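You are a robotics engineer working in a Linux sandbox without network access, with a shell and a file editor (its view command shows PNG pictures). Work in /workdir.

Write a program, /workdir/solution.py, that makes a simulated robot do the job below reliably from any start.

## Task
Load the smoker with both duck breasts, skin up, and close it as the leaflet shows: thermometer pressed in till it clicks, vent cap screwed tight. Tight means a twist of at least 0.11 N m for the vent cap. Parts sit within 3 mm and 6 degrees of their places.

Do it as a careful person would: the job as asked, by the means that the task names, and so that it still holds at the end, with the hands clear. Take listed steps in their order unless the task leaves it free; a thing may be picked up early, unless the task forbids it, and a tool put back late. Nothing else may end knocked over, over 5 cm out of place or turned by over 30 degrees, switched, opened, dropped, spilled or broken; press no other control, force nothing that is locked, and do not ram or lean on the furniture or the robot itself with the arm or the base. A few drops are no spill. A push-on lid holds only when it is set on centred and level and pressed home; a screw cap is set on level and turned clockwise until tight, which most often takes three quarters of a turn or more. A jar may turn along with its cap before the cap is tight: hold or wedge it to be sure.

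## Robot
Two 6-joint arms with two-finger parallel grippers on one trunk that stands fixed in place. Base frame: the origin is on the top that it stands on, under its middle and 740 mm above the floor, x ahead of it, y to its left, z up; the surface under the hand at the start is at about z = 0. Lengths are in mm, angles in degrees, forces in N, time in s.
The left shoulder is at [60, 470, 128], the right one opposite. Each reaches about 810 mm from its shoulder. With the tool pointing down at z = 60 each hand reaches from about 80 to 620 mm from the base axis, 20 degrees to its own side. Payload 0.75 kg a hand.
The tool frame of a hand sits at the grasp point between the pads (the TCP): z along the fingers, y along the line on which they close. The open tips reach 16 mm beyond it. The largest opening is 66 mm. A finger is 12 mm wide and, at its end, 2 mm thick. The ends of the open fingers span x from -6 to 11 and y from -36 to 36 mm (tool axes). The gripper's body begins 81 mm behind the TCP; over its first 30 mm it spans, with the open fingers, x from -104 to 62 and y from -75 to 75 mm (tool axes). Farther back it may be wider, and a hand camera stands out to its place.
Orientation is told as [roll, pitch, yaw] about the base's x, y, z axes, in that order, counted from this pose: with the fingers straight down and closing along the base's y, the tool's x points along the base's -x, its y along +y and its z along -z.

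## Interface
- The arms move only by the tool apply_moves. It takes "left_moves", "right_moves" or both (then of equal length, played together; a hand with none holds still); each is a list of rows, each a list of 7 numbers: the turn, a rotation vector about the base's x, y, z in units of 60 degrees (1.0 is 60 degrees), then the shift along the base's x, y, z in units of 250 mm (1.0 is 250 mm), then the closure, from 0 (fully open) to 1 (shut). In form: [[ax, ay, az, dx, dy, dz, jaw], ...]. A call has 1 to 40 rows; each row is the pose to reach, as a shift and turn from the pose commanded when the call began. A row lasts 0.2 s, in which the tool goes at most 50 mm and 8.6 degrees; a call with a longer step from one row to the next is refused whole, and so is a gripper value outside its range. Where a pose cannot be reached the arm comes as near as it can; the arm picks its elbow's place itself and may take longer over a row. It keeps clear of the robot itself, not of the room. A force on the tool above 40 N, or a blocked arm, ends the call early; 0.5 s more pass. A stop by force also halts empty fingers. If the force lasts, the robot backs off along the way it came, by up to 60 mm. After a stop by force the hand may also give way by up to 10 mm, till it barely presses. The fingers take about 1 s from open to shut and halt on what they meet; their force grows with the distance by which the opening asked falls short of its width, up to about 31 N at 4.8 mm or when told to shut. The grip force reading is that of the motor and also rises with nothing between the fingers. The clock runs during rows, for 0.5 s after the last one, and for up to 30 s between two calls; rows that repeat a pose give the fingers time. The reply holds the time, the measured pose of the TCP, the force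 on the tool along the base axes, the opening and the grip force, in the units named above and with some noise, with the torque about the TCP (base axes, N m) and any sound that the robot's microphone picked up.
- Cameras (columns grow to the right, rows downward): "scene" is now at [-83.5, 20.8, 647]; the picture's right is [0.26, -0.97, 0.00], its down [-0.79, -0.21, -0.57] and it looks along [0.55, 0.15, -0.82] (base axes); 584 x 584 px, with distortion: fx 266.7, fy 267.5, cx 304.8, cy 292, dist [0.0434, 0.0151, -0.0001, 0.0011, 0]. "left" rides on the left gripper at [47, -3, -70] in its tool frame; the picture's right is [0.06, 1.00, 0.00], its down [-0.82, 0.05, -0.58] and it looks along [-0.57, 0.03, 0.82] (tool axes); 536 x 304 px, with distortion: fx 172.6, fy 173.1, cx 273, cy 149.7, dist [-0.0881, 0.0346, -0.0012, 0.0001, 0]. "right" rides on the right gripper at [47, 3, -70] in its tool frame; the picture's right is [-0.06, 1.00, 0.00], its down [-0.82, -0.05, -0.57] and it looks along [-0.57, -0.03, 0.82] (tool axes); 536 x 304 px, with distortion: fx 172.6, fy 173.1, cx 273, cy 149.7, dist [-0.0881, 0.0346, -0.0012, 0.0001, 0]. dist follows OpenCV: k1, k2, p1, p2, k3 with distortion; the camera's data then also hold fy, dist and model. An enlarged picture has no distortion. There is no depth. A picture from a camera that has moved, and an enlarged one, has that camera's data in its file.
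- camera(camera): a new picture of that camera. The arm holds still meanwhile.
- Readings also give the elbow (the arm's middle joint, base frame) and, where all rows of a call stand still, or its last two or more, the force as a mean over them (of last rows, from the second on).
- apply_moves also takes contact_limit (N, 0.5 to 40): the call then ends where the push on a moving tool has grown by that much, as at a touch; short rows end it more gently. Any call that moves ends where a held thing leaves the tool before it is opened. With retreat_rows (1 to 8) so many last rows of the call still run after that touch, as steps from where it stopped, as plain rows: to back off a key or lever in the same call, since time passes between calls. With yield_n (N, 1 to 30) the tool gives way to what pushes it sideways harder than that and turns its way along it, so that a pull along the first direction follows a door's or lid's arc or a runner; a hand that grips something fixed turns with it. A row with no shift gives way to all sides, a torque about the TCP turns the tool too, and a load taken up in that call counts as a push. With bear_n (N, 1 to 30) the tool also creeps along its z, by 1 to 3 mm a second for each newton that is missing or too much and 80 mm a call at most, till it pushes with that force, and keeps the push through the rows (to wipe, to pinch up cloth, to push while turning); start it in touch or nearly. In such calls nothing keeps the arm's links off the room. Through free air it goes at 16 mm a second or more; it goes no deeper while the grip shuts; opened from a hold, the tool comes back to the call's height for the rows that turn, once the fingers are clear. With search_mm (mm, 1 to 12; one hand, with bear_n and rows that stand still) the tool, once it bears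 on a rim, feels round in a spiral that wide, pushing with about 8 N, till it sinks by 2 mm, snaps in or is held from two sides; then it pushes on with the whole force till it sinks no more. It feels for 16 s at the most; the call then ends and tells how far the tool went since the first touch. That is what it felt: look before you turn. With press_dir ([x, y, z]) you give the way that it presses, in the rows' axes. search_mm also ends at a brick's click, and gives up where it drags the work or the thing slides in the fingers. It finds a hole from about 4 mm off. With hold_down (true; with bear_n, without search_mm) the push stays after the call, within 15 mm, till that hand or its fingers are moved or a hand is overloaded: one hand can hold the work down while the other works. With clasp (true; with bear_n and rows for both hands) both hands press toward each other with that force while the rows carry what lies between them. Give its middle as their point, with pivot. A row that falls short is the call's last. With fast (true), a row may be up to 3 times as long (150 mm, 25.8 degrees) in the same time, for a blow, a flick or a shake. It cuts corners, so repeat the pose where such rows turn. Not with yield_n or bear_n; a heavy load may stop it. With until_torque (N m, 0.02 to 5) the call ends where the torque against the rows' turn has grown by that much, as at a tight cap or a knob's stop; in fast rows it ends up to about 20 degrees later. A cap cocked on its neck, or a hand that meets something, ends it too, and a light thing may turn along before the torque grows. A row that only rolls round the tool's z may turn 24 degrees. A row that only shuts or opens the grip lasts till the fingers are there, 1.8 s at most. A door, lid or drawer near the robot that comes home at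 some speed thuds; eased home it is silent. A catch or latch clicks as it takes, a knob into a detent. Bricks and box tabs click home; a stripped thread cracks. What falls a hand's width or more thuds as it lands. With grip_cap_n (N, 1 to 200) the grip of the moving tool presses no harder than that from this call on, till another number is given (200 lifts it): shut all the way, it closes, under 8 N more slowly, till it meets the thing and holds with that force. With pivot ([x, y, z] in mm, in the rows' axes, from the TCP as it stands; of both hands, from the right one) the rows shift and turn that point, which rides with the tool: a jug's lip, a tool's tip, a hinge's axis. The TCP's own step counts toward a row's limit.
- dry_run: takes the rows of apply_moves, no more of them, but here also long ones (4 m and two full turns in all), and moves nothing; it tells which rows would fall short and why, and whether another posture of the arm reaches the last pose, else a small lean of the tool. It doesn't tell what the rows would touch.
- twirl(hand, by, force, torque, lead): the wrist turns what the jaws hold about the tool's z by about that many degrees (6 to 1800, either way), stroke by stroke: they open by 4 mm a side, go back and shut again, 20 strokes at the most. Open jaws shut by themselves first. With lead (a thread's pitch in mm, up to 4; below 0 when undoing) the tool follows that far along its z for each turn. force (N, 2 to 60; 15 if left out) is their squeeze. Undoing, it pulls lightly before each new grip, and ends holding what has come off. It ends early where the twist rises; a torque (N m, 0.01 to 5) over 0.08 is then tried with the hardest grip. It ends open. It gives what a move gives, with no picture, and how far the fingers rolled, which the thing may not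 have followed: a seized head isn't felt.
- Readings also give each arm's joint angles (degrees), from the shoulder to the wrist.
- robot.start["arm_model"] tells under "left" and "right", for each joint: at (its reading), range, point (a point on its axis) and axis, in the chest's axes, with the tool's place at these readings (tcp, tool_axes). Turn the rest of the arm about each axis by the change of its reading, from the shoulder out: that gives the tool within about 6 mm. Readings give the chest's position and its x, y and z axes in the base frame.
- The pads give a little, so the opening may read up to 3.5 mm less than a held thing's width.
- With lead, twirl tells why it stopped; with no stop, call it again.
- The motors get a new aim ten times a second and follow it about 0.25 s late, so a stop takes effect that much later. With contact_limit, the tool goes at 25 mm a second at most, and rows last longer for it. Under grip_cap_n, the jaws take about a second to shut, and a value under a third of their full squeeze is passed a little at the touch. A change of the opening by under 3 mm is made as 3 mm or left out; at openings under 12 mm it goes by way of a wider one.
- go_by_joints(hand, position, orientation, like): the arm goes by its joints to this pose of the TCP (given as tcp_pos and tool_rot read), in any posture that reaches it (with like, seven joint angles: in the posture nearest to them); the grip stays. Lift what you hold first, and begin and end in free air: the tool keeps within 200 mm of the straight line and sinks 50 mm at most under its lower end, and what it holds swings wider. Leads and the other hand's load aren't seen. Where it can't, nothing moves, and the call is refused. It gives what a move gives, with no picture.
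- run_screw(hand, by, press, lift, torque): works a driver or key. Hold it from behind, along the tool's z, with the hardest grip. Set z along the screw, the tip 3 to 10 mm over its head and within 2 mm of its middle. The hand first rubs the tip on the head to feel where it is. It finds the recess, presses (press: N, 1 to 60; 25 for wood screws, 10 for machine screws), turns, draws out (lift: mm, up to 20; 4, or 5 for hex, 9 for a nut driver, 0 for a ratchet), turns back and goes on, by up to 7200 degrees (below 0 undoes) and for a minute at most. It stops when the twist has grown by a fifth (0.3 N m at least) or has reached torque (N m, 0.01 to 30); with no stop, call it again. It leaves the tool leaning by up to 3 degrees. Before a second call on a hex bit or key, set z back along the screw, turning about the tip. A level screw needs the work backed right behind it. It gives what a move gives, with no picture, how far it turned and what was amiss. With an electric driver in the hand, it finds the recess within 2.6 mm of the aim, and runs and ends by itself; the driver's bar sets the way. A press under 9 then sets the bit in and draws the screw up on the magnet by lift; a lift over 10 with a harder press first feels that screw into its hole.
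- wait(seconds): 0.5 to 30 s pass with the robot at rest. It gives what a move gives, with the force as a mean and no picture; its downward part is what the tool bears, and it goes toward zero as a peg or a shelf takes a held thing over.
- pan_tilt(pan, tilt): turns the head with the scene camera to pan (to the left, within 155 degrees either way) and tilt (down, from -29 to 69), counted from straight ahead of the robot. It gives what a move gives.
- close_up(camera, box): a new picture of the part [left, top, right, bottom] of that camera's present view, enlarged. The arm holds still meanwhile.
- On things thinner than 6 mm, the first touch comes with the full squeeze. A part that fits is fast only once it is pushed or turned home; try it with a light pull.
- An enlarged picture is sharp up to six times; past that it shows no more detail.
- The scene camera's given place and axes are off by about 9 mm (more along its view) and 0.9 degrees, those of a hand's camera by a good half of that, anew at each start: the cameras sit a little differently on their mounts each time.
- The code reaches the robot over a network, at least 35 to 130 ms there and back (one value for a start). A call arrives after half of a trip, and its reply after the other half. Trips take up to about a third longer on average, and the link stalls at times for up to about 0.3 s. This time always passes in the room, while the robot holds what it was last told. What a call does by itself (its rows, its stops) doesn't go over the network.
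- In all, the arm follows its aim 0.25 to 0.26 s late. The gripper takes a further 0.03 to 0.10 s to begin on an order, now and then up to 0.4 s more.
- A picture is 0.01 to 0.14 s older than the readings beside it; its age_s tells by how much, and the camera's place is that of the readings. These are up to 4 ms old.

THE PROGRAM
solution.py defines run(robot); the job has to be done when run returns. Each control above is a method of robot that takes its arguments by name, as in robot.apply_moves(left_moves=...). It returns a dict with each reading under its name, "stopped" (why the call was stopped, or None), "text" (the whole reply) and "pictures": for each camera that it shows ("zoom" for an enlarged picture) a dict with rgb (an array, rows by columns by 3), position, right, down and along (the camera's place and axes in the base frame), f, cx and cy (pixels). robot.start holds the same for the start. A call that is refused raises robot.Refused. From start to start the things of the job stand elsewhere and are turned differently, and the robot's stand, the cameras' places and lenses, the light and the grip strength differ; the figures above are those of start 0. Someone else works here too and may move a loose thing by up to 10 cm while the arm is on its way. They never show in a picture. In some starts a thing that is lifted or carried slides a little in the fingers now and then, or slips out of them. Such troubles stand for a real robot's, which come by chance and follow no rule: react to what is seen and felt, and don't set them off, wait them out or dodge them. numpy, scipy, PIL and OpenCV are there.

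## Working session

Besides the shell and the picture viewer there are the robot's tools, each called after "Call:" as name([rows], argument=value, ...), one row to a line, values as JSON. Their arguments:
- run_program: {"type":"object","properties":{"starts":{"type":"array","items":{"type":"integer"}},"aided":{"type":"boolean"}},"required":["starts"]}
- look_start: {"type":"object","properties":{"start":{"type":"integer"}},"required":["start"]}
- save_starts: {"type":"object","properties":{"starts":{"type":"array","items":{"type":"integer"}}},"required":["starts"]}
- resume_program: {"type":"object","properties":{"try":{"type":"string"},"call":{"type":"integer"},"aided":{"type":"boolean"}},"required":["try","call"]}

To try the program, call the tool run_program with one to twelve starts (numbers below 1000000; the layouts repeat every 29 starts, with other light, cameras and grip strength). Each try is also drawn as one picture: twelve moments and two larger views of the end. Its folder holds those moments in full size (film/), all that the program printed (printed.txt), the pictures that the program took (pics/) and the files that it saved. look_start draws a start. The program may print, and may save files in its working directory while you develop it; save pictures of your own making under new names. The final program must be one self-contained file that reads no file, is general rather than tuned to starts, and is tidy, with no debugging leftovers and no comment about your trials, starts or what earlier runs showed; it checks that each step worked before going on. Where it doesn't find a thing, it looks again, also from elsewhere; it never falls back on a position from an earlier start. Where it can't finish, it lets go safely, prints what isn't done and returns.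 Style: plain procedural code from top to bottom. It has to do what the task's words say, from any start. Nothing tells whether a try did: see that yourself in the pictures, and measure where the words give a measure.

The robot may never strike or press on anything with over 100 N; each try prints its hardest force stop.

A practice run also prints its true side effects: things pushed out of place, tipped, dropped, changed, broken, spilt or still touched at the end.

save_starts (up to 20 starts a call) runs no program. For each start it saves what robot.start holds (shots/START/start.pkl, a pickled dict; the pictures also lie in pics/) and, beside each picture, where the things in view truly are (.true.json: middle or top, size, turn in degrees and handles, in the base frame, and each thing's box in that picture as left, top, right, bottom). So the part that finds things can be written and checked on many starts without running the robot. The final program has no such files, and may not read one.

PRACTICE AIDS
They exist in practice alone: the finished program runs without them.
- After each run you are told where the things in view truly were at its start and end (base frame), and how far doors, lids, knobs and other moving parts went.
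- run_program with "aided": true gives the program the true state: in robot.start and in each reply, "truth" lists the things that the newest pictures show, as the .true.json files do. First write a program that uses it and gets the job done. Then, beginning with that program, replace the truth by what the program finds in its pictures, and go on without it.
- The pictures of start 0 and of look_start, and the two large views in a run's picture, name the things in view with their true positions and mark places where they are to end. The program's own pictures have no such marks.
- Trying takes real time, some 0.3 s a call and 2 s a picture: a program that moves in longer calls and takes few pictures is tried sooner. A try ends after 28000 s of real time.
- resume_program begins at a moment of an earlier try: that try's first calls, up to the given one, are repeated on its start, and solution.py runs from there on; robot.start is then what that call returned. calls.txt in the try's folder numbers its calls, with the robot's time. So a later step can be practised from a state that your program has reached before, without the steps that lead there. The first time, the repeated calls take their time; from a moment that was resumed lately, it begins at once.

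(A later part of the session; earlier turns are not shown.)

```bash
cd /workdir/dev; cat src/70_act.py
```

```text
# ---------------------------------------------------------------- taking and putting

# Per kind: the heights over its seat of the last pause and of the release.
LOWERING = {'cup': (9, -0.5), 'puck': (14, -0.5), 'tray': (5, 1), 'rack': (5, 1), 'duck': (7, 2),
            'lid': (11, -0.5), 'cap': (12, -0.5), 'thermometer': (36, 20)}
# Per kind: how far it may seem to be off its seat, sideways, upward and by angle.
LIMITS = {'cup': (3.5, 3, 5), 'puck': (4, 5, 7), 'tray': (2.0, 2.8, 4), 'rack': (2.2, 2.8, 4), 'duck': (2.2, 4, 4),
          'lid': (3, 2.2, 1.3), 'cap': (2.5, 3, 5), 'thermometer': (2.5, 23.5, 10)}
UNGUIDED = ('tray', 'rack', 'duck')


def calibrate_fingers(hand):
    """Find the hand camera's place from the fingers' edges."""
    views = []
    for width in (26, 66):
        edges = finger_edges(set_jaw(hand, width))
        views += [(snap(hand, box), edges) for box in (None, (170, 90, 375, 207))]
    state['mount'][hand] = inv(read_pose(state['reply'], hand)) @ camera_pose(views[-1][0])
    return measure_fingers(hand, views)


def holds(name):
    """Whether the jaws' opening shows that the part is still in them."""
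    hand = holder(name)
    if hand is None or state['drive'][hand]['emptied']:
        return False
    width = grip_of(name, state['poses'][name])[0]
    return max(width - 6, 1.2) < state['reply'][hand + '_width'] < width + 3


def close_in(name, hand, grasp):
    """Bring the open fingers round a part under the hand's camera. Fails if the part isn't there any more."""
    make_room(hand)
    if not travel(hand, where(name) @ grasp @ shift(z=-70)):
        return False
    set_jaw(hand, grip_of(name, grasp)[2])
    if not (look(hand, name)[0] or holder(name) and look('scene', name)[0]):
        return False
    for _ in range(3):
        goal = where(name) @ grasp @ shift(z=-32)
        align(hand, goal, 1.5, 1.5)
        loosen(name, [1, 1, 0.3, 0.3, 0.3, 1])
        if apart(where(hand), goal)[0] > 8 or look(hand, name)[0] is False:
            return False
        miss = apart(where(hand), where(name) @ grasp @ shift(z=-32))[0]
        if miss < 2.5:
            break
    if miss > 5 or not glide(hand, where(name) @ grasp, step=12, free=False):
        return False
    look(hand, name)
    goal = where(name) @ grasp
    if apart(where(hand), goal)[0] > 1.5:
        align(hand, shift(z=where(hand)[2, 3] - goal[2, 3]) @ goal, 1.2, 2.5)
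    return apart(where(hand), goal)[0] < 6


def back_off(hand, length):
    glide(hand, within_reach(hand, where(hand) @ shift(z=-length)), step=14)


def take(name, hand, grasp):
    """Grip a part and lift it, or take it over from the other hand."""
    giver, lift, near = holder(name), hover_height(name, where(name)), close_in(name, hand, grasp)
    width, squeeze, opening, _ = grip_of(name, grasp)
    if not near or not max(width - 6, 1.2) < set_jaw(hand, 0, grip_cap_n=squeeze) < width + 3:
        state['failures'].append((hand, where(name) @ grasp))
        set_jaw(hand, opening, grip_cap_n=200)
        back_off(hand, 50)
        return False
    state['drive'][hand]['emptied'] = False
    state['fallen'].discard(name)
    state['tried'].clear()
    set_part(name, where(name), [1.2, 1.2, 1.0, 2, 2.5, 2], hand)
    expect_load(hand, WEIGHTS[kind_of(name)])
    if giver:
        set_jaw(giver, state['reply'][giver + '_width'] + 24, grip_cap_n=200)
        back_off(giver, 60)
        park(giver)
    else:
        rise(hand, lift)
    if holds(name):
        look(hand, name)
    return holds(name)


def nudge(name):
    """Push a part that can't be gripped where it lies away from the pan's wall, with the shut fingertips."""
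    body, middle, cloud, options = carry(where(name), EDGES[kind_of(name)][::3, :3]), centre(name), gripper_cloud(0), []
    stroke, wall = 55 if off_pan(middle) > 0 else 25, pan_wall(shift(*middle))
    for azimuth in range(0, 360, 20):
        push = stroke * turn(z=azimuth)[:3, 0]
        room = clearance(None, np.c_[body, 0 * body[:, 0]], [shift(*share * push + [0, 0, 4]) for share in (0, 0.5, 1)], [name], [wall])
        merit = abs(off_pan(middle + push)) / 4 + 8 * state['bare'][cells_of(body + push)].mean()
        behind = middle + push / stroke * (((body - middle) @ push).min() / stroke - 7)
        for hand, roll, lean, spin in itertools.product(HANDS, (0, -18, 18), (0, 15, 30), range(0, 360, 90)):
            T = shift(*behind) @ turn(z=azimuth) @ turn(roll, lean) @ turn(z=spin) @ DOWN @ shift(-3, 0, -13)
            path = [T @ shift(z=-60), T, shift(*push) @ T, shift(*push) @ T @ shift(z=-60)]
            if room.min() > min(room[0], 1) - 1:
                cost = max(strain(hand, pose) for pose in path) + (tilt_of(T @ DOWN) / 20) ** 2 + blame(hand, T) - merit
                options.append((cost, hand, path, push))
    for cost, hand, path, push in sorted(options, key=lambda option: option[0]):
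        if cost < np.inf and clearance(hand, cloud, path, [name], [wall]).min() > 0:
            state['failures'].append((hand, path[1]))
            make_room(hand)
            if travel(hand, path[0]) and look(hand, name)[0] is not False:
                set_jaw(hand, 0)
                if glide(hand, path[1], step=12) and glide(hand, path[2], step=6, free=False):
                    set_part(name, shift(*push) @ where(name), FALLEN_SLACK)
                state['fallen'].add(name)
                back_off(hand, 60)
            return


def offset(name, target):
    """How far a part is from its target: sideways, upward and by angle."""
    T = inv(target) @ where(name)
    return norm(T[:2, 3]), T[2, 3], tilt_of(T) if kind_of(name) in ROUND else apart(target, where(name))[1]


def misfit(name):
    """The offset of a part from its nearest seat, or the larger one from its place on the part beneath."""
    offsets = []
    for share in (0, 1):
        targets = [where(SEATS[kind_of(name)][0]) @ seat for seat in seats(name, share)]
        offsets.append(offset(name, min(targets, key=lambda target: sum(apart(target, where(name))))))
    return np.max(offsets, 0)


def rise(hand, height):
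    glide(hand, within_reach(hand, shift(z=height) @ where(hand)), step=14)


def let_go(name, carrier=None):
    hand, opening = holder(name), grip_of(name, state['poses'][name])[3]
    set_part(name, where(name), [2, 2, 2, 2, 2, 1.5], carrier)
    set_jaw(hand, opening, grip_cap_n=200)
    rise(hand, max(hover_height(name, where(name)), 40))


def set_down(name, T):
    """Lay a held part on the table."""
    hand = holder(name)
    for lift in (35, 10, LOWERING[kind_of(name)][1] if kind_of(name) in UNGUIDED else 0):
        goal = shift(z=lift) @ T @ inv(state['poses'][name])
        if not ((travel(hand, goal) if lift > 20 else glide(hand, goal, step=8, free=lift > 5)) and holds(name)):
            return False
        if lift > 5:
            loosen(name, [0.6, 0.1, 0.6, 0.2, 1.2, 0.4])
            look(hand, name)
            look('scene', name)
    let_go(name)
    set_part(name, shift(*where(name)[:2, 3], T[2, 3]) @ shift(*-T[:3, 3]) @ T, slack(kind_of(name)))
    return True


def hand_over(name, T):
    """Offer a held part at a pose in the air, and take it there with the other hand."""
    giver = holder(name)
    make_room(giver)
    if not (travel(giver, T @ inv(state['poses'][name])) and holds(name)):
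        return False
    look(giver, name)
    look('scene', name)
    leg = plan(name, taker=HANDS[giver == 'left'])
    return leg is not None and take(name, *leg[:2])


def watch(name, carrier):
    """Look at a held part and at its carrier. Tells whether both are about where they were expected."""
    loosen(name, [0.6, 0.1, 0.6, 0.2, 1.2, 0.4])
    answers = list(zip(look(holder(name), name, carrier), look('scene', name, carrier)))
    return all(any(pair) for pair in answers)


def steer(name, carrier, seat, lift, near):
    """Bring a held part to this height over its seat, which is given in the carrier's frame."""
    hand = holder(name)
    for _ in range(5):
        goal = shift(z=lift) @ where(carrier) @ seat @ inv(state['poses'][name])
        align(hand, goal, near * 0.7, 1.5 if kind_of(name) in ROUND else 0.8, state['poses'][name][:3, 3])
        if not (holds(name) and watch(name, carrier)):
            return False
        side, up, angle = offset(name, where(carrier) @ seat)
        if side < near and abs(up - lift) < 2 * near and angle < 2:
            break
    return side < 2 * near


def put(name, seat):
    """Lower a held part on to its seat."""
    hand, carrier, (pause, release) = holder(name), SEATS[kind_of(name)][0], LOWERING[kind_of(name)]

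    def goal(lift):
        return shift(z=lift) @ where(carrier) @ seat @ inv(state['poses'][name])

    hover = hover_height(name, where(carrier) @ seat)
    make_room(hand)
    if not (travel(hand, goal(hover)) and holds(name) and watch(name, carrier) and steer(name, carrier, seat, hover, 1.6)):
        return False
    for _ in range(4):
        if not (glide(hand, goal(pause), step=12) and steer(name, carrier, seat, pause, 0.9)):
            return False
        if kind_of(name) in UNGUIDED:
            return steer(name, carrier, seat, release, 0.9)
        for sway in (0, 1.5, 2.5):
            bottom = goal(release - sway)
            round_about = [shift(sway * np.cos(a), sway * np.sin(a)) @ bottom for a in np.arange(14) * np.pi / 6 if sway]
            move(hand, straight(where(hand), bottom) + round_about + [bottom] * bool(sway), step=6, free=False)
            if not (holds(name) and watch(name, carrier)):
                return False
            side, up, _ = offset(name, where(carrier) @ seat)
            if (np.array([side, up]) < LIMITS[name][:2]).all():
                return True
            if side > 3.5:
                break
    return False


def in_place(name, excess=0.0):
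    """Look at a part from the head, and tell whether it is within its limits; None if it is out of sight."""
    kind = kind_of(name)
    carrier, _, z = SEATS[kind]
    seen = look('scene', carrier, name)[1]
    if kind in UNGUIDED and abs(misfit(name)[1]) < 4.5 and tilt_of(where(name)) < 6:
        assume_level(name, carrier, z)
        loosen(name, [1.5, 1.5, 0, 0, 0, 1])
        look('scene', carrier, name)
    within = (misfit(name) - [excess, 0, 0] < LIMITS[kind]).all() and misfit(name)[1] > -6
    return seen if within else False


def seated(name, hand):
    """Look at a part that was put in, first with this hand's camera, and tell whether it sits in its place."""
    set_jaw(hand, 66)
    near = look(hand, SEATS[kind_of(name)][0], name)[1]
    park(hand)
    far = in_place(name)
    return bool(far or near and (misfit(name) < LIMITS[kind_of(name)]).all())
```

```bash
cd /workdir/dev; cat src/40_fit.py src/90_run.py
```

```text
# ---------------------------------------------------------------- fitting edges to pictures

FAR = 1e4


def project(picture, points):
    return points[..., :2] / np.maximum(points[..., 2:], 1) * picture['f'] + [picture['cx'], picture['cy']]


def gradients(picture):
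    if 'gradients' not in picture:
        image = cv2.GaussianBlur(np.log(picture['rgb'].astype(np.float32) + 20), (0, 0), 0.9)
        picture['gradients'] = cv2.Sobel(image, -1, 1, 0, scale=1 / 8), cv2.Sobel(image, -1, 0, 1, scale=1 / 8)
    return picture['gradients']


def robot_mask(picture, camera, covers=()):
    """For each pixel, from which depth on the robot or these clouds of points fill it."""
    mask, lumps = np.full(picture['rgb'].shape[:2], FAR, np.float32), list(covers)
    view = inv(where(camera + ' camera'))
    for hand in HANDS:
        tool = where(hand)
        width = state['reply'][hand + '_width']
        lumps += [carry(tool, finger) for finger in fingers(width) + fingers(width, CARRIAGE)]
        if hand != camera:
            elbow, wrist, _ = links(hand, state['q'][hand])
            bones = SHOULDER[hand] * [1, 1, 0], SHOULDER[hand], elbow[:3, 3], wrist[:3, 3], carry(tool, np.array([0, 0, -130]))
            lumps += [carry(tool, corners(solid)) for solid in GRIPPER]
            lumps += [np.vstack([a + BALL * r, b + BALL * r]) for a, b, r in zip(bones, bones[1:], (70, 45, 48, 48))]
    for points in sorted((carry(view, lump) for lump in lumps), key=lambda points: -points[:, 2].min()):
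        ahead = points[points[:, 2] > 5]
        if len(ahead) > 2:
            cv2.fillConvexPoly(mask, cv2.convexHull(np.clip(project(picture, ahead), -2e4, 2e4).astype(np.int32)), points[:, 2].min())
    return cv2.erode(mask, np.ones((7, 7), np.uint8))


def edge_candidates(picture, pixels, normals, reach):
    """The strongest edges across each sample: their offsets in pixels and their weights."""
    steps = np.arange(-reach - 1, reach + 2)
    tangents = normals[:, ::-1] * [1, -1]
    gx = gy = 0
    for side in (-2, 0, 2):
        grid = ((pixels + side * tangents)[:, None] + steps[:, None] * normals[:, None]).astype(np.float32)
        gx, gy = (g + cv2.remap(image, grid, None, cv2.INTER_LINEAR) / 3 for g, image in zip((gx, gy), gradients(picture)))
    across, along = (norm(gx * v[:, :1, None] + gy * v[:, 1:, None], axis=2) / 1.73 for v in (normals, tangents))
    a, b, c = across[:, :-2], across[:, 1:-1], across[:, 2:]
    strength = np.where((b > a) & (b >= c), np.maximum(b - 2 * along[:, 1:-1], 0), 0)
    offsets = steps[1:-1] + np.clip(0.5 * (a - c) / np.minimum(a - 2 * b + c, -1e-9), -0.5, 0.5)
    best = np.argsort(-strength, 1)[:, :8]
    strength = np.take_along_axis(strength, best, 1)
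    return np.take_along_axis(offsets, best, 1), strength ** 2 / (strength ** 2 + 0.015 ** 2)


def guesses(slopes, offsets, weights, blur, start, count=600):
    """Likely pose changes, each grown from a few edges drawn at random."""
    random, rows = state['random'], np.arange(count)
    mean, cover = np.tile(-start, (count, 1)), np.tile(np.eye(6), (count, 1, 1))
    odds = weights.max(1) + 1e-6
    for _ in range(10):
        i = random.choice(len(slopes), count, p=odds / odds.sum())
        gain = np.einsum('hab,hb->ha', cover, slopes[i])
        variance = (gain * slopes[i]).sum(1) + blur ** 2
        miss = offsets[i] - (slopes[i] * mean).sum(1, keepdims=True)
        merit = np.log(weights[i] + 1e-9) - 0.5 * miss ** 2 / variance[:, None] + random.gumbel(size=miss.shape)
        k = merit.argmax(1)
        trust = (merit[rows, k] > -3.5) / variance
        mean += gain * (miss[rows, k] * trust)[:, None]
        cover -= gain[:, :, None] * gain[:, None] * trust[:, None, None]
    some = slice(None, None, max(1, len(slopes) // 150))
    miss = offsets[some] - (mean @ slopes[some].T)[:, :, None]
    support = (weights[some] * np.exp(-0.5 * (miss / (1.5 * blur)) ** 2)).max(2).sum(1) * some.step
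    return list(mean[np.argsort(((mean + start) ** 2).sum(1) - support)[:12]])


def polish(slopes, offsets, weights, blur, start, change):
    """Refine a pose change by weighted least squares: (merit, change, each sample's support, precision)."""
    rows = np.arange(len(slopes))
    for _ in range(6):
        miss = offsets - (slopes @ change)[:, None]
        match = weights * np.exp(-0.5 * (miss / blur) ** 2)
        k = match.argmax(1)
        support = match[rows, k]
        pull = slopes.T * support / (2 * blur) ** 2
        precision = pull @ slopes + np.eye(6)
        change = change + np.linalg.solve(precision, pull @ miss[rows, k] - change - start)
    return support.sum() - ((change + start) ** 2).sum(), change, support, precision


def samples(picture, edges, solids, screens, T):
    """The edge samples of a thing at T (camera frame) that the picture shows: points, pixels and normals."""
    eye = inv(T)[:3, 3]
    points, along = outline(edges, eye)
    seen = carry(T, points)
    pixels = project(picture, seen)
    size = np.array(picture['rgb'].shape[1::-1])
    ok = (seen[:, 2] > 20) & (pixels > 3).all(1) & (pixels < size - 4).all(1) & ~hidden(solids, eye, points)
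    for other_solids, other in screens:
        ok &= ~hidden(other_solids, inv(other)[:3, 3], carry(inv(other), seen))
    if 'mask' in picture:
        ok[ok] = picture['mask'][pixels[ok, 1].astype(int), pixels[ok, 0].astype(int)] > seen[ok, 2]
    tangents = unit(project(picture, carry(T, points[ok] + 0.2 * along[ok])) - pixels[ok])
    return points[ok], pixels[ok], tangents[:, ::-1] * [-1, 1]


def shares(pixels, spacing):
    """Weights of samples, which are less where they crowd together in the picture. Their mean is one."""
    weights = 1 / np.exp(-((pixels[:, None] - pixels) ** 2).sum(2) / spacing ** 2).sum(1)
    return weights / weights.mean()


def fit(views, T, root, solids=(), screens=(), rounds=((True, 2.5), (True, 1.6), (False, 1.2), (False, 0.9))):
    """Fit a thing near T to views (picture, edges). Gives its change, that one's precision and each sample's support."""
    total, precision, support = np.zeros(6), np.eye(6), np.zeros(0)
    for wide, blur in rounds:
        now = T @ twist(root @ total)
        found = []
        for picture, edges in views:
            points, pixels, normals = samples(picture, edges, solids, screens, now)
            if len(points) >= 8:
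                moved = [project(picture, carry(T @ twist(root @ (total + step)), points)) for step in np.eye(6) * 0.02]
                slopes = ((np.array(moved) - pixels) * normals).sum(2).T / 0.02
                scale = picture['f'] / carry(now, points)[:, 2:]
                grain = np.hypot(1, 0.22 * scale)
                reach = int(min(60, 2.5 * norm(slopes, axis=1).mean() * wide + 5 * grain.mean()))
                offsets, weights = edge_candidates(picture, pixels, normals, reach)
                found.append((slopes / grain, offsets / grain, weights, shares(pixels, 3 * scale.mean())))
        if not found:
            return np.zeros(6), np.eye(6), np.zeros(0)
        *data, share = (np.concatenate(column) for column in zip(*found))
        trials = [np.zeros(6)] + (guesses(*data, blur, total) if wide else [])
        _, change, support, precision = max((polish(*data, blur, total, trial) for trial in trials), key=lambda result: result[0])
        total, support = total + change, support * share
    return total, precision, support


def snap(camera, box=None):
    """A new picture without distortion, of the whole view or a part of it."""
    height, width = state['lens'][camera]['rgb'].shape[:2]
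    box = np.clip(box if box is not None else [0, 0, width, height], 0, [width, height] * 2)
    picture = dict(state['robot'].close_up(camera=camera, box=[int(v) for v in box])['pictures']['zoom'])
    if camera == 'scene':
        state['head'] = camera_pose(picture)
    return picture


def snap_around(camera, points, margin):
    """A picture that is enlarged round these points."""
    lens = state['lens'][camera]
    size = np.array(lens['rgb'].shape[1::-1])
    seen = carry(inv(where(camera + ' camera')), (points[:, None] + BALL * margin).reshape(-1, 3))
    pixels = np.clip(project(lens, seen), 0, size)
    low, high = pixels.min(0), pixels.max(0)
    half = size / 2 * np.clip(((high - low) / size).max(), 1 / 6, 1)
    middle = np.clip((low + high) / 2, half, size - half)
    return snap(camera, np.r_[middle - half, middle + half])


def screens_for(name, viewer):
    """The other parts, which may hide this one. Held ones count as larger, since their places are less sure."""
    view = inv(where(viewer))
    return [(grown(SOLIDS[kind_of(other)], 2.5 * bool(holder(other))), view @ where(other)) for other in state['poses'] if other != name]


def measure(picture, camera, name):
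    """Fit a part to a picture and believe the result if its edges are there. Gives None if it is out of sight."""
    viewer, kind = camera + ' camera', kind_of(name)
    if 'mask' not in picture:
        picture['mask'] = robot_mask(picture, camera)
    T, slope = relation(viewer, name)
    root = np.linalg.cholesky(slope @ state['cover'] @ slope.T + np.diag(FIT_NOISE ** 2))
    change, precision, support = fit([(picture, EDGES[kind])], T, root, SOLIDS[kind], screens_for(name, viewer))
    tight = norm(root[:2]) < 2.5
    if len(support) < 10:
        return None
    if support.mean() < (0.35 if norm(change) < 1.3 and tight else 0.42) + 4 / len(support) or norm(change) > 5.5:
        return False if len(support) >= 30 else None
    learn(slope, root, change, precision)
    return True


def look(camera, *names):
    """Look at parts with a camera, and tell for each whether it is about where it was expected."""
    picture = snap_around(camera, np.vstack([carry(where(name), EDGES[kind_of(name)][::4, :3]) for name in names]), 18)
    answers = []
    for name in names:
        seen = measure(picture, camera, name)
        if seen is False:
            cover = state['cover'].copy()
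            loosen(name, [4, 0.3, 4, 1, 9, 3] if holder(name) else [5, 5, 0, 0, 0, 3] if name == 'pan' else [5, 5, 3, 3, 3, 4])
            seen = measure(picture, camera, name)
            if not (seen or holder(name)):
                state['cover'] = cover
        answers.append(seen)
    return answers


def measure_fingers(hand, views):
    T, slope = relation(hand + ' camera', hand)
    root = np.linalg.cholesky(slope @ state['cover'] @ slope.T + np.diag(FIT_NOISE ** 2) / 4)
    change, precision, support = fit(views, T, root, rounds=((True, 4), (True, 2.5), (True, 1.5), (False, 1.2), (False, 0.9)))
    if support.mean() < 0.6:
        return False
    learn(slope, root, change, precision)
    return True


# ---------------------------------------------------------------- the job

FINISH = {'thermometer': press_thermometer, 'cap': tighten_cap}
NEIGHBOURS = {'rack': ('tray',), 'duck1': ('rack',), 'duck2': ('rack', 'duck1')}
RESTING_ON = {'tray': ('rack',), 'rack': ('duck2', 'duck1')}


def advance(name, aside=False):
    """Bring a part one leg nearer to its seat, or lay it aside. Tells whether that went as planned."""
    carrier, _, z = SEATS[kind_of(name)]
    if not holder(name):
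        if not locate(name):
            return False
        leg = plan(name, aside)
        if leg is None and state['setbacks'] > 1:
            nudge(name)
        if not (leg and take(name, *leg[:2])):
            return False
    leg = plan(name, aside) or plan(name, True)
    if leg is None:
        return False
    hand, grasp, goal, T = leg
    if not {'seat': put, 'table': set_down, 'hand': hand_over}[goal](name, T):
        if holds(name):
            state['failures'].append((hand, (where(carrier) @ T if goal == 'seat' else T) @ grasp))
        return False
    if goal != 'seat':
        return True
    let_go(name, carrier)
    T = inv(where(carrier)) @ where(name)
    loose = name == 'thermometer'
    set_part(name, where(carrier) @ shift(*T[:2, 3], z + 14 * loose) @ turn(z=yaw_of(T)), [2, 2, 2 + 2 * loose, 2, 2, 1.5], carrier)
    if seated(name, hand):
        state['fitted'].add(name)
    return name in state['fitted']


def recover(name):
    """After a leg that failed: get clear, and see where everything is now. Tells whether the pan was found."""
    hand = holder(name)
    state['setbacks'] += 1
    if holds(name):
        rise(hand, hover_height(name, where(name)))
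    if holds(name) and travel(hand, shift(260, 0.88 * SHOULDER[hand][1], 200) @ shift(*-where(hand)[:3, 3]) @ where(hand)):
        anchor(hand, links(hand, state['q'][hand])[2])
        loosen(name, [3, 0.3, 3, 1, 6, 2])
        look(hand, name)
    if hand and not holds(name):
        let_go(name)
        state['fallen'].add(name)
        T = where(name)
        set_part(name, shift(*T[:2, 3], level_at(name, T[:3, 3])) @ turn(z=yaw_of(T)), FALLEN_SLACK)
    return take_stock(name) or take_stock(name)


def install(name):
    """Get a part into its seat and, if it is the thermometer or the cap, make it fast there."""
    for hand in HANDS:
        park(hand)
    state.update(before=survey(), failures=[], tried=[], setbacks=0)
    for _ in range(14):
        if name not in state['fitted']:
            if advance(name):
                continue
        elif name not in FINISH or FINISH[name]():
            return True
        elif take_stock() and in_place(name, 2) is not False:
            continue
        state['fitted'].discard(name)
        if not recover(name):
            return False
        excess = min(0.2 * state['setbacks'] - 0.2, 0.6)
        if name in state['poses'] and not holder(name) and misfit(name)[0] < 8 and in_place(name, excess):
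            set_part(name, where(name), [1, 1, 1, 1, 1, 1], SEATS[kind_of(name)][0])
            state['fitted'].add(name)
    return False


def lay_aside(name):
    """Put a part on a free place of the table."""
    state['fitted'].discard(name)
    for _ in range(4):
        if advance(name, aside=True):
            return True
        recover(name)
    return False


def mend_contents(last):
    """If the last part shifted one next to it, take that one back, and take out what lies on it. Gives the parts to put in again."""
    for name in (name for name in NEIGHBOURS.get(last, ()) if name in state['fitted']):
        loosen(name, [1.5, 1.5, 0, 0, 0, 1])
        if in_place(name, 0.7) is False:
            removed = [other for other in RESTING_ON.get(name, ()) if other in state['fitted'] and lay_aside(other)]
            state['fitted'].discard(name)
            return [name, *reversed(removed)]
    return []


def prepare():
    """Get to know the cameras, the arms and the table."""
    for hand in HANDS:
        note_command(hand, state['q'][hand])
        anchor(hand, WAITING[hand])
    if not (all(calibrate_fingers(hand) or calibrate_fingers(hand) for hand in HANDS) and (take_stock() or take_stock())):
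        return False
    for hand in HANDS:
        make_room(hand)
        if not (calibrate_arm(hand) or take_stock() and calibrate_arm(hand)):
            return False
    return True


def clear_hands():
    """Lay down whatever is still held, and take both hands away."""
    for hand in HANDS:
        for name in load_of(hand):
            if not lay_aside(name) and holder(name):
                let_go(name)
        park(hand)


def run(robot):
    begin(robot)
    todo = list(PARTS[1:])
    try:
        for _ in range(20 if prepare() else 0):
            if not (todo and install(todo[0])):
                break
            todo = mend_contents(todo[0]) + todo[1:]
    except (robot.Refused, np.linalg.LinAlgError) as error:
        print('The work was broken off:', error)
    clear_hands()
    print('Not done: ' + ', '.join(todo) if todo else 'The smoker is loaded and closed.')
```

```bash
cd /workdir/dev; cat src/45_find.py src/65_search.py
```

```text
# ---------------------------------------------------------------- finding parts

CELL = 2.0
GRID = np.stack(np.meshgrid(np.arange(-40, 720, CELL), np.arange(-720, 800, CELL), indexing='ij'), -1)
BOARD = 9.0
FAR_EDGE = 620
ROBOT_PARTS = [(True, 0, 0, 50, 50, 0, 700, 0),
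               *[(True, 50, y, r, r, 0, top, 0) for y in (-470, 470) for r, top in ((110, 180), (95, 280))]]
# Per kind: the height and the outline of its rim, the step of the search in yaw, its colour and that one's weight.
RIMS = {'pan': (93, frame(119, 81.5, 0), 3, 'grey', 0.1), 'lid': (10, frame(120, 82.5, 0), 3, 'green', 1.0),
        'tray': (12, frame(112, 74.3, 0), 3, 'grey', 0.1), 'rack': (24, EDGES['rack'][:128], 3, 'grey', 0.0),
        'duck': (14, oval(27.5, 0, 64, b=61, power=2.3), 9, 'light', 0.6), 'cup': (15, oval(26.7, 0), 180, 'grey', 0.1),
        'puck': (19, oval(23.4, 0), 180, 'yellow', 0.6), 'cap': (16, oval(15.8, 0), 180, 'yellow', 0.6),
        'thermometer': (30, oval(22, 0), 180, 'white', 1.0), 'holder': (34, oval(13, 0), 180, 'light', 0.5)}
# Per kind: a colour, the points of the part that show it, how much of it is enough, and its weight.
MARKS = {'lid': ('red', oval(6.5, 17, 8, GROMMET), 0.7, 0.25), 'cup': ('grey', oval(14, 5, 12), 0.7, 0.25),
         'puck': ('yellow', oval(16, 9.5, 24), 0.45, 0.45), 'cap': ('yellow', oval(12.5, 10, 16), 0.4, 0.45),
         'thermometer': ('steel', np.vstack([line((0, 0, 3), (0, 0, 35), 6), oval(14, 45, 12)]), 0.7, 0.35)}
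LEANS = {'cup': 14, 'puck': 18, 'cap': 26}
SMALL = ('duck1', 'duck2', *ROUND)
FALLEN_SLACK = np.array([9.0, 9.0, 12.0, 7.0, 7.0, 4.0])


def survey():
    """Enlarged pictures of the whole table from the head."""
    lens = state['lens']['scene']
    ends = np.array([(x, y, z) for x, z in ((-10, 0), (FAR_EDGE, 70)) for y in (-680, 780)])
    pixels = np.clip(project(lens, carry(inv(where('scene camera')), ends)), 0, lens['rgb'].shape[1::-1])
    size = 0.75 * lens['f']
    starts = [np.linspace(low, high - size, int((high - low) / (0.85 * size)) + 1) for low, high in zip(pixels.min(0), pixels.max(0))]
    return [snap('scene', [x, y, x + size, y + size]) for y in starts[1] for x in starts[0]]


def shade(image, colour):
    """How much of a colour there is in log colours."""
    r, g, b = np.moveaxis(image, -1, 0)
    glare = 0.2 * (g > np.log(268))
    ramps = {'grey': (0.25 - np.ptp(image, axis=-1)) / 0.15, 'green': (g - np.maximum(r, b) - 0.1) / 0.12,
             'yellow': (np.minimum(r, g) - b + glare - 0.26) / 0.2, 'blue': (b - np.maximum(r, g) - 0.1) / 0.1,
             'red': (r - g - 0.3) / 0.3}
    ramps['steel'] = np.minimum(ramps['grey'], (g - 4.3) / 0.4)
    return np.clip(ramps[colour], 0, 1) if colour in ramps else g if colour == 'light' else image.min(-1)


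def mosaic(pictures, camera, seen, cell, covers=()):
    """The pictures' log colours at a grid of points (camera frame), and where they show neither the robot, the towel nor the covers."""
    total, weight = np.zeros(seen.shape, np.float32), np.zeros(seen.shape[:2], np.float32)
    for picture in pictures:
        mask = robot_mask(picture, camera, covers)
        x, y = cv2.split(project(picture, seen).astype(np.float32))
        share = np.clip(np.minimum(np.minimum(x, mask.shape[1] - 1 - x), np.minimum(y, mask.shape[0] - 1 - y)), 0, 40)
        share *= (seen[..., 2] > 40) & (cv2.remap(mask, x, y, cv2.INTER_NEAREST) == FAR)
        image = cv2.remap(np.log(cv2.blur(picture['rgb'], (3, 3)).astype(np.float32) + 20), x, y, cv2.INTER_LINEAR)
        both = (share > 0) & (weight > 0)
        if both.sum() > 100:
            image += np.median(total[both] / weight[both, None] - image[both], 0)
        total += image * share[..., None]
        weight += share
    image = total / np.maximum(weight, 1e-6)[..., None]
    towel = (shade(image, 'blue') > 0.5).astype(np.uint8)
    for operation, size in ((cv2.MORPH_OPEN, 6), (cv2.MORPH_CLOSE, 18)):
        towel = cv2.morphologyEx(towel, operation, np.ones((int(size / cell) | 1,) * 2, np.uint8))
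    return image, (weight > 0) & (towel == 0)


def plan_view(pictures, camera, z, covers=()):
    """The mosaic of the pictures on the level z."""
    return mosaic(pictures, camera, carry(inv(where(camera + ' camera')), np.dstack([GRID, np.full(GRID.shape[:2], z)])), CELL, covers)


def edge_field(image, known, former=None):
    """The edges' directions as doubled angles, each as long as its edge is clear. Those of a former image are left out."""
    def slopes_of(layers):
        return cv2.Sobel(layers, -1, 0, 1, scale=1 / 8) + 1j * cv2.Sobel(layers, -1, 1, 0, scale=1 / 8)

    slopes = slopes_of(image)
    field = (slopes ** 2).mean(2) * cv2.erode(known.astype(np.uint8), np.ones((3, 3), np.uint8))
    if former is not None:
        field *= norm(slopes_of(image - former), axis=2) > 0.55 * norm(slopes, axis=2)
    return (np.dstack([field.real, field.imag]) / (abs(field) + 0.035 ** 2)[..., None]).astype(np.float32)


def peaks(scores, grid, spacing):
    """The five highest scores that are this far apart: (score, place, index)."""
    found = []
    for _ in range(5):
        i = np.unravel_index(scores.argmax(), scores.shape)
        found.append((scores[i], grid[i], i))
        scores[norm(grid - grid[i], axis=2) < spacing] = -9
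    return found


def sweep(kind, image, known):
    """The likeliest places of a kind's rim in a plan view: (score, x and y, yaw)."""
    _, rim, yaw_step, colour, emphasis = RIMS[kind]
    hue = shade(image, colour)
    layers = np.dstack([edge_field(image, known), np.where(known, hue, np.median(hue[known]))]).astype(np.float32)
    stride = 2 if yaw_step < 180 else 1
    layers, grid = cv2.GaussianBlur(layers, (0, 0), 0.6 * stride)[::stride, ::stride], GRID[::stride, ::stride]
    half = int((norm(rim[:, :2], axis=1).max() + 16) / CELL / stride)
    layers = cv2.copyMakeBorder(layers, *[half] * 4, cv2.BORDER_REPLICATE)
    best, yaws = np.full(grid.shape[:2], -9.0), np.zeros(grid.shape[:2])
    for yaw in range(0, 180, yaw_step):
        cells = np.round(carry(turn(z=yaw), rim[:, :3])[:, :2] / CELL / stride).astype(np.int32) + half
        across = -(carry(turn(z=yaw), rim[:, 3:6]) @ [1, 1j, 0]) ** 2
        stencil = np.zeros((2 * half + 1, 2 * half + 1, 3), np.float32)
        np.add.at(stencil, tuple(cells.T), np.c_[across.real, across.imag, 0 * across.real] / len(rim))
        inside = cv2.fillConvexPoly(np.zeros(stencil.shape[:2], np.uint8), cv2.convexHull(cells[:, ::-1].copy()), 1)
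        around = cv2.dilate(inside, np.ones((3, 3), np.uint8), iterations=6 // stride) - inside
        depth = cv2.distanceTransform(inside, cv2.DIST_L2, 3)
        stencil[..., 2] = emphasis * (depth / depth.sum() - around / around.sum())
        score = cv2.matchTemplate(layers, stencil, cv2.TM_CCORR)
        best, yaws = np.maximum(best, score), np.where(score > best, yaw, yaws)
    best[distance(ROBOT_PARTS, np.c_[grid.reshape(-1, 2), np.ones(best.size)]).reshape(best.shape) < 5] = -9
    return [(score, place, yaws[i]) for score, place, i in peaks(best, grid, 25)]


def attitudes(kind, yaw):
    """The ways in which a part may lie on a level top, with its rim's middle on the z axis: (pose, that middle's height)."""
    middle = 44.4 if kind == 'thermometer' else RIMS[kind][0]
    ways = [(turn(z=yaw + flip), middle) for flip in (0, 180)[:1 + (kind == 'lid')]]
    if kind in LEANS:
        ways += [(turn(z=azimuth) @ turn(y=LEANS[kind]), middle) for azimuth in range(0, 360, 72)]
    if kind == 'thermometer':
        ways += [(turn(y=180), 5.3)] + [(turn(z=azimuth) @ turn(y=61), 21.8) for azimuth in range(0, 360, 30)]
    return [(way @ shift(z=-middle), height) for way, height in ways]


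def slack(kind):
    """How little is known of a part's pose where it was first seen."""
    lean = {'pan': 0.15, 'lid': 2.5, 'tray': 2, 'rack': 2, 'duck': 4, 'holder': 0.5}.get(kind, 7)
    return np.array([5, 5, 4, lean, lean, 4 * (RIMS[kind][2] < 180) + 0.1])


def off_centre(picture, point):
    """By how many pixels a point (camera frame) lies outside a picture."""
    half = np.array(picture['rgb'].shape[1::-1]) / 2
    return (abs(project(picture, point) - half) - half).max()


def tint(colour, marks, pictures, screens, T):
    """How much of a colour the pictures show at some points of a part at T (camera frame)."""
    picture = min(pictures, key=lambda picture: off_centre(picture, carry(T, marks[:, :3].mean(0))))
    columns, rows = samples(picture, marks, (), screens, T)[1].round().astype(int).T
    return shade(np.log(picture['rgb'][rows, columns] + 20.0), colour).mean() if len(rows) else 0.35


def flipped(kind, T):
    return T @ shift(*2 * middle_of(kind)) @ turn(y=180)


def doubt(kind, camera, T):
    """A cost for a match that lies beyond reach, that is flat and seen edge on, or that reaches into the pan's wall or contents."""
    middle, depth = carry(T, middle_of(kind)), 0
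    if kind != 'pan' and 'pan' in state['poses']:
        heap = block(118, 80, 0, 58 if 'rack' in state['fitted'] else 33 if 'tray' in state['fitted'] else 4)
        wall, pan = pan_wall(shift(*middle))
        depth = -distance(wall + [heap], carry(inv(pan) @ T, EDGES[kind][::4, :3])).min()
    face = 1 if kind in ROUND else abs(T[:3, 2] @ unit(where(camera + ' camera')[:3, 3] - middle))
    return 0.015 * max(depth - 8, 0) + max(0.5 - face, 0) + (middle[0] > FAR_EDGE)


def best_pose(name, pictures, camera, starts, spread):
    """Fit a part from each of these starts (bonus, pose). Gives the best fit's worth and pose."""
    kind, view, results = kind_of(name), inv(where(camera + ' camera')), [(-np.inf, 0.0, None)]
    screens = screens_for(name, camera + ' camera')
    twins = [centre(other) for other in state['poses'] if other != name and kind_of(other) == kind]
    for picture in pictures:
        picture['mask'] = robot_mask(picture, camera)
    for bonus, T in starts:
        nearest = sorted(pictures, key=lambda picture: off_centre(picture, carry(view @ T, middle_of(kind))))
        views = [(picture, EDGES[kind]) for picture in nearest[:4 if RIMS[kind][2] < 9 else 1]]
        change, _, support = fit(views, view @ T, np.diag(spread), SOLIDS[kind], screens, ((True, 2.2), (True, 1.5), (False, 1.0)))
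        worth = (support.sum() - 0.5 * change @ change) / (len(support) + 12) - 0.08 * (T[2, 2] < 0.99)
        T = T @ twist(spread * change)
        worth -= doubt(kind, camera, T)
        if kind in MARKS:
            colour, marks, enough, weight = MARKS[kind]
            worth -= weight * max(1 - tint(colour, marks, pictures, screens, view @ T) / enough, 0)
        if kind == 'duck' and (tint('red', oval(8, 12, 12, b=35), pictures, screens, view @ T) > 0.55) == (T[2, 2] > 0):
            T = flipped(kind, T)
        middle = carry(T, middle_of(kind))
        worth -= 0.04 * sum(norm(along_sight(camera, middle, place[2]) - place) < 30 for place in state['tried'][-5:])
        if all(norm(along_sight(camera, middle, twin[2]) - twin) > 15 for twin in twins) and distance(ROBOT_PARTS, middle[None]) > 12:
            results.append((worth + bonus, worth, T))
    return max(results, key=lambda result: result[0])[1:]


def covers_for(names, camera):
    """Clouds of points on these known things, which are not to be mistaken for others."""
    eye = where(camera + ' camera')
    clouds = [carry(where(name), outline(EDGES[kind_of(name)], (inv(where(name)) @ eye)[:3, 3])[0])
              for name in names if name in state['poses']]
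    fixtures = [state['fixtures'][name] for name in names if name in state['fixtures']]
    return clouds + [carry(T, np.vstack([corners(solid) for solid in solids])) for solids, T in fixtures]


def along_sight(camera, point, z):
    """The point at the height z that a camera sees in line with this one."""
    eye = where(camera + ' camera')[:3, 3]
    return eye + (point - eye) * (z - eye[2]) / (point[2] - eye[2])


def detect(name, pictures, camera, covered, level=BOARD / 2, middle=(0, 0), radius=2000):
    """The worth and the pose of the best match for a part that stands on a level top, in pictures from one place."""
    kind = kind_of(name)
    z = RIMS[kind][0] + level
    image, known = plan_view(pictures, camera, z, covers_for([other for other in covered if other != name], camera))
    known &= norm(GRID - middle[:2], axis=2) < radius
    places = sweep(kind, image, known) if known.sum() > 200 else []
    starts = [(0.3 * score, shift(*along_sight(camera, np.r_[place, z], level + height)) @ way)
              for score, place, yaw in places if score > 0.6 * places[0][0] for way, height in attitudes(kind, yaw)]
    return best_pose(name, pictures, camera, starts, slack(kind) + [0, 0, 0, 1, 1, 0])


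def facing(direction):
    """The least turn that takes the z axis to this direction."""
    x, y, z = direction
    return turn(*unit(np.array([-y, x, 0])) * np.degrees(np.arctan2(np.hypot(x, y), z)))


def tumbles(kind):
    """All the turns that a part may have after a fall."""
    step, steepest = (20, 90 if kind == 'puck' else 180) if kind in ROUND else (11, 45)
    leans = [turn(tilt * np.cos(azimuth), tilt * np.sin(azimuth)) for tilt in range(0, steepest + 1, step)
             for azimuth in np.linspace(0, 2 * np.pi, int(360 * np.sin(np.radians(tilt)) / step) + 1, endpoint=False)]
    return [lean @ turn(z=yaw) for lean in leans for yaw in np.arange(0, 180, 180 if kind in ROUND else 650 / size_of(kind))]


def silhouettes(kind, pictures, camera, point, radius, covers, former):
    """For each way in which a part may lie near a point, where its edges match best: (score, pose)."""
    eye = where(camera + ' camera')
    ray, cell = carry(inv(eye), point), 1 + size_of(kind) / 45
    view, half = eye @ facing(ray), int((radius + size_of(kind)) / cell)
    steps = np.arange(-2 * half, 2 * half + 1) * cell / 2
    seen = carry(facing(ray), np.dstack([*np.meshgrid(steps, steps), np.full((len(steps), len(steps)), norm(ray))]))
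    field = edge_field(*mosaic(pictures, camera, seen, cell / 2, covers), former and mosaic(former, camera, seen, cell / 2)[0])
    field = cv2.GaussianBlur(field, (0, 0), 1.3)[::2, ::2]
    lens = dict(rgb=field, f=norm(ray) / cell, cx=half, cy=half)
    for way, level in itertools.product(tumbles(kind), (0, 32, 64, 96) if off_pan(point) < radius else (0, 32)):
        way = way @ shift(*-middle_of(kind))
        height = level + BOARD / 2 - carry(way, EDGES[kind][:, :3])[:, 2].min()
        T = inv(view) @ shift(*along_sight(camera, point, height)) @ way
        _, pixels, normals = samples(lens, EDGES[kind][::1 + len(EDGES[kind]) // 200], SOLIDS[kind], (), T)
        if len(pixels) > 10 and height < 150:
            cells, across = np.round(pixels).astype(int), (normals @ [1j, 1]) ** 2 * shares(pixels, 3 / cell)
            corner = cells.min(0)
            stencil = np.zeros((*np.ptp(cells, axis=0)[::-1] + 1, 2), np.float32)
            np.add.at(stencil, tuple((cells - corner).T[::-1]), np.c_[across.real, across.imag])
            _, score, _, place = cv2.minMaxLoc(cv2.matchTemplate(field, stencil, cv2.TM_CCORR))
            T = view @ facing(np.r_[place - corner, lens['f']]) @ T
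            middle = carry(T, middle_of(kind))
            yield score / (len(pixels) + 20), shift(*along_sight(camera, middle, height) - middle) @ T


def hunt(name, pictures, camera, points, radius, covered=None, former=None):
    """The worth and the pose of the best match for a part near one of these points, however it lies."""
    kind, starts = kind_of(name), []
    covers = covers_for([other for other in covered or set(SMALL) - state['fitted'] if other != name], camera)
    matches = [(score - doubt(kind, camera, T), T) for point in points
               for score, T in silhouettes(kind, pictures, camera, point, radius, covers, former)]
    for score, T in sorted(matches, key=lambda match: -match[0]):
        alike = [other for _, other in starts if norm(along_sight(camera, T[:3, 3], other[2, 3]) - other[:3, 3]) < 30]
        if len(alike) < 8 and all(sum(apart(T, other)) > 25 for other in alike):
            starts.append((score, T))
        if len(starts) > 15 + len(points):
            break
    starts += [(score, T @ turn(z=180)) for score, T in starts if kind == 'lid']
    return best_pose(name, pictures, camera, starts, FALLEN_SLACK)


def changed_places(pictures, former):
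    """The places at which the table differs most from the former pictures."""
    (image, known), (old, was_known) = (plan_view(views, 'scene', 20) for views in (pictures, former))
    known = cv2.erode((known & was_known & (GRID[..., 0] < FAR_EDGE)).astype(np.uint8), np.ones((15, 15), np.uint8))
    change = (image - old) * known[..., None]
    change = norm(cv2.blur(change, (3, 3)) - cv2.blur(np.clip(change, -0.12, 0.12), (101, 101)), axis=2) * known
    return [np.r_[place, 20] for share, place, _ in peaks(cv2.blur(np.float32(change > 0.22), (13, 13)), GRID, 55) if share > 0.3]


def map_table(pictures):
    """Note where the table is seen and where it is bare, and the leaflet, which leans back from its foot."""
    image, known = plan_view(pictures, 'scene', 0)
    warmth = cv2.blur(image[..., 0] - image[..., 1], (3, 3))
    state['seen'], state['bare'] = known, known & (warmth > 0.5 * np.median(warmth[known & (GRID[..., 0] < 200)]))
    image, known = plan_view(pictures, 'scene', 0, covers_for(['pan'], 'scene'))
    white, far = shade(image, 'white') * (shade(image, 'grey') > 0), known & (GRID[..., 0] > 580)
    _, labels = cv2.connectedComponents((known & (white > np.percentile(white[far], 90) - 0.25)).astype(np.uint8))
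    cells = GRID[labels == np.bincount(labels[far & (labels > 0)]).argmax()]
    foot = np.percentile(cells[:, 0], 1)
    ends = np.percentile(cells[cells[:, 0] < foot + 40, 1], [0, 100])
    steps = [block(45, max(np.ptp(ends) / 2, 210) + 5, z, z + 92, x=40 + z / 3) for z in (0, 92, 184)]
    state['fixtures']['leaflet'] = steps, shift(foot, ends.mean())


# ---------------------------------------------------------------- searching

SEARCH_ORDER = ('lid', 'tray', 'rack', 'duck1', 'duck2', 'cup', 'cap', 'puck', 'thermometer')
PAN_SLACK = [10, 10, 0.3, 0.15, 0.15, 3]
TABLE_AREAS = np.array(list(itertools.product((80, 280, 480), range(-600, 601, 200), [20.0])))
LEAST_WORTH = {'cup': 0.42, 'puck': 0.25, 'cap': 0.3, 'thermometer': 0.22}


def level_at(name, point):
    """The height at which a part would rest at a point."""
    carrier, _, z = SEATS[kind_of(name)]
    return BOARD / 2 if off_pan(point) > 0 else z if carrier == 'pan' else 98


def adopt(name, camera, worth, T):
    """Believe a match if it is good enough."""
    if worth < LEAST_WORTH.get(name, 0.4):
        return False
    if name == 'puck' and T[2, 2] < 0.5 * T[0, 2]:
        T = flipped(name, T)
    set_part(name, T, FALLEN_SLACK if name in state['fallen'] else slack(kind_of(name)) + [8, 8, 0, 0, 0, 0])
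    look(camera, name)
    return True


def best_match(matches):
    return max(matches, key=lambda match: match[0])


def seat_match(name, pictures, camera):
    """The worth and the pose of the best match for a part in its seat."""
    loose = name == 'thermometer'
    starts = [(0, where(SEATS[kind_of(name)][0]) @ seat @ shift(z=10 * loose)) for seat in seats(name)[:4]]
    worth, T = best_pose(name, pictures, camera, starts, np.array([2, 2, 2 + 5 * loose, 2, 2, 2]))
    return worth + 0.03, T


def fallen_matches(name, pictures, point):
    """Matches for a part that fell: round the point where it was lost, wherever the table has changed, and in the pan."""
    areas = [(point, 150)] + [(place, 40) for place in changed_places(pictures, state['before']) if name in ROUND]
    middle = where('pan')[:3, 3]
    matches = [hunt(name, pictures, 'scene', [place], radius, former=state['before']) for place, radius in areas]
    return matches + [detect(name, pictures, 'scene', [other for other in SMALL if other != 'cup'], level_at(name, middle), middle, 200)]


def find_pan(pictures, camera):
    """Find the pan, with all that is in it, in pictures from one place."""
    top = 'lid' if 'lid' in state['fitted'] else 'pan'
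    former = where('pan') if 'pan' in state['poses'] else None
    near = () if former is None else (former[:3, 3], 280)
    worth, T = detect(top, pictures, camera, ['leaflet'], SEATS['lid'][2] * (top == 'lid'), *near)
    if worth < 0.3:
        return False
    yaw = 0 if former is None else yaw_of(former)
    set_part('pan', shift(*T[:2, 3]) @ turn(z=yaw + (yaw_of(T) - yaw + 90) % 180 - 90), PAN_SLACK)
    if look(camera, 'pan')[0]:
        return True
    if former is None:
        del state['poses']['pan'], state['parent']['pan']
    else:
        set_part('pan', former, PAN_SLACK)
    return False


def locate_pan(pictures):
    """Make sure where the pan stands: from the head, or else from a hand high over the table."""
    if 'pan' in state['poses'] and look('scene', 'pan')[0] or find_pan(pictures, 'scene'):
        return True
    for y in (150, -50):
        hand = vantage('pan', np.array([340, y, 0]), 280)
        found = hand and find_pan([snap(hand)], hand)
        if hand:
            park(hand)
        if found:
            return True
    return False


def take_stock(suspect=None):
    """Look over the whole table for the pan, for the suspect part and for those that aren't where they were."""
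    for hand in HANDS:
        park(hand)
    pictures = survey()
    if not locate_pan(pictures):
        return False
    if 'leaflet' not in state['fixtures']:
        map_table(pictures)
    loose = [name for name in SEARCH_ORDER if name not in state['fitted'] and not holder(name)]
    lost = [name for name in loose if name == suspect or name not in state['poses'] or look('scene', name)[0] is False]
    last = {name: (where(name), centre(name)) for name in lost if name in state['poses']}
    for name in last:
        del state['poses'][name], state['parent'][name]
    for name in lost:
        matches = [detect(name, pictures, 'scene', [*state['poses'], 'leaflet'])]
        if name == suspect and name in last:
            matches += [best_pose(name, pictures, 'scene', [(0, last[name][0])], slack(kind_of(name))),
                        seat_match(name, pictures, 'scene')]
            if name in state['fallen'] or best_match(matches)[0] < 0.58:
                state['fallen'].add(name)
                matches += fallen_matches(name, pictures, last[name][1])
        if name in SMALL and best_match(matches)[0] < 0.42:
            worth, T = hunt(name, pictures, 'scene', TABLE_AREAS, 110, [*state['poses'], 'leaflet'])
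            matches.append((worth - 0.05, T))
        if not adopt(name, 'scene', *best_match(matches)) and name in last:
            set_part(name, last[name][0], slack(kind_of(name)))
    if 'holder' not in state['fixtures'] and 'thermometer' in state['poses']:
        worth, T = detect('holder', pictures, 'scene', [*state['poses'], 'leaflet'], BOARD)
        state['fixtures']['holder'] = SOLIDS['holder'], shift(*(T if worth > 0.5 else where('thermometer'))[:2, 3], BOARD)
    return True


def vantage(name, point, height):
    """Take the best placed hand to where its camera sees a point at a slant. Gives that hand."""
    marks, options = point + BALL * [20, 20, 4], []
    screens = [(SOLIDS[kind_of(other)], inv(where(other))) for other in state['poses'] if other != name]
    for hand, azimuth, lean in itertools.product(HANDS, range(0, 360, 20), (0, -15, 15, -30, 30)):
        T = shift(*point) @ turn(z=azimuth) @ turn(y=lean) @ DOWN @ shift(0.63 * height, 0, -height)
        cost = strain(hand, T) + norm(point - SHOULDER[hand]) / 150 + (lean / 15) ** 2
        if cost < np.inf and not load_of(hand):
            eye = (T @ state['mount'][hand])[:3, 3]
            unseen = sum(hidden(solids, carry(view, eye), carry(view, marks)).mean() for solids, view in screens)
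            options.append((cost + 20 * unseen, hand, T))
    for _, hand, T in sorted(options, key=lambda option: option[0]):
        if clearance(hand, gripper_cloud(66), [T]) > 15:
            make_room(hand)
            arrived = travel(hand, T)
            set_jaw(hand, 66)
            return hand if arrived else None
    return None


def inspect(name, point, height=90):
    """Look for a part round a point with a hand's camera, and learn how it lies."""
    kind, hand = kind_of(name), vantage(name, point, height)
    if hand is None:
        return False
    if name in state['fallen'] and name in state['poses'] and kind not in ROUND and look(hand, name)[0]:
        return True
    for margin in (1.2 * height, 30):
        pictures, radius = [snap_around(hand, point[None], size_of(kind) + margin)], size_of(kind) + margin + 10
        matches = [detect(name, pictures, hand, ['duck1', 'duck2'] * (kind == 'duck'), level_at(name, point), point, radius)]
        if name in state['fallen'] and (kind in ROUND or matches[0][0] < 0.5):
            matches.append(hunt(name, pictures, hand, [point], min(margin, 70)))
        worth, T = best_match(matches)
        if T is None:
            return False
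        point = carry(T, middle_of(kind))
    return adopt(name, hand, worth, T)


def locate(name):
    """Make sure where a loose part lies, and if it is lost look for it all round the pan."""
    if name in state['poses']:
        plain = kind_of(name) not in ROUND and name not in state['fallen'] and state['setbacks'] < 2
        place = centre(name)
        found = plain and look('scene', name)[0] or inspect(name, place, 90 if kind_of(name) in ROUND else 150)
        state['tried'].append(place)
        if found:
            return True
        del state['poses'][name], state['parent'][name]
    pan = where('pan')[:3, 3]
    for x, y in ((100, 190), (100, -190), (0, 0), (-150, 200), (-150, -200), (0, 420), (0, -420)):
        point = pan + [x, y, 10]
        if inspect(name, point + [0, 0, level_at(name, point)], 170):
            return kind_of(name) not in ROUND or inspect(name, centre(name))
    return False


def calibrate_arm(hand):
    """Learn an arm's errors from views of the pan."""
    middle = where('pan')[:3, 3]
    bearing = np.degrees(np.arctan2(*(middle - SHOULDER[hand])[1::-1]))
    for swing, height in ((0, 200), (60 * np.sign(bearing), 170)):
        if not (travel(hand, shift(*middle[:2], height) @ turn(z=bearing - swing) @ shift(x=-30) @ DOWN) and look(hand, 'pan')[0]):
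            return False
    return True
```

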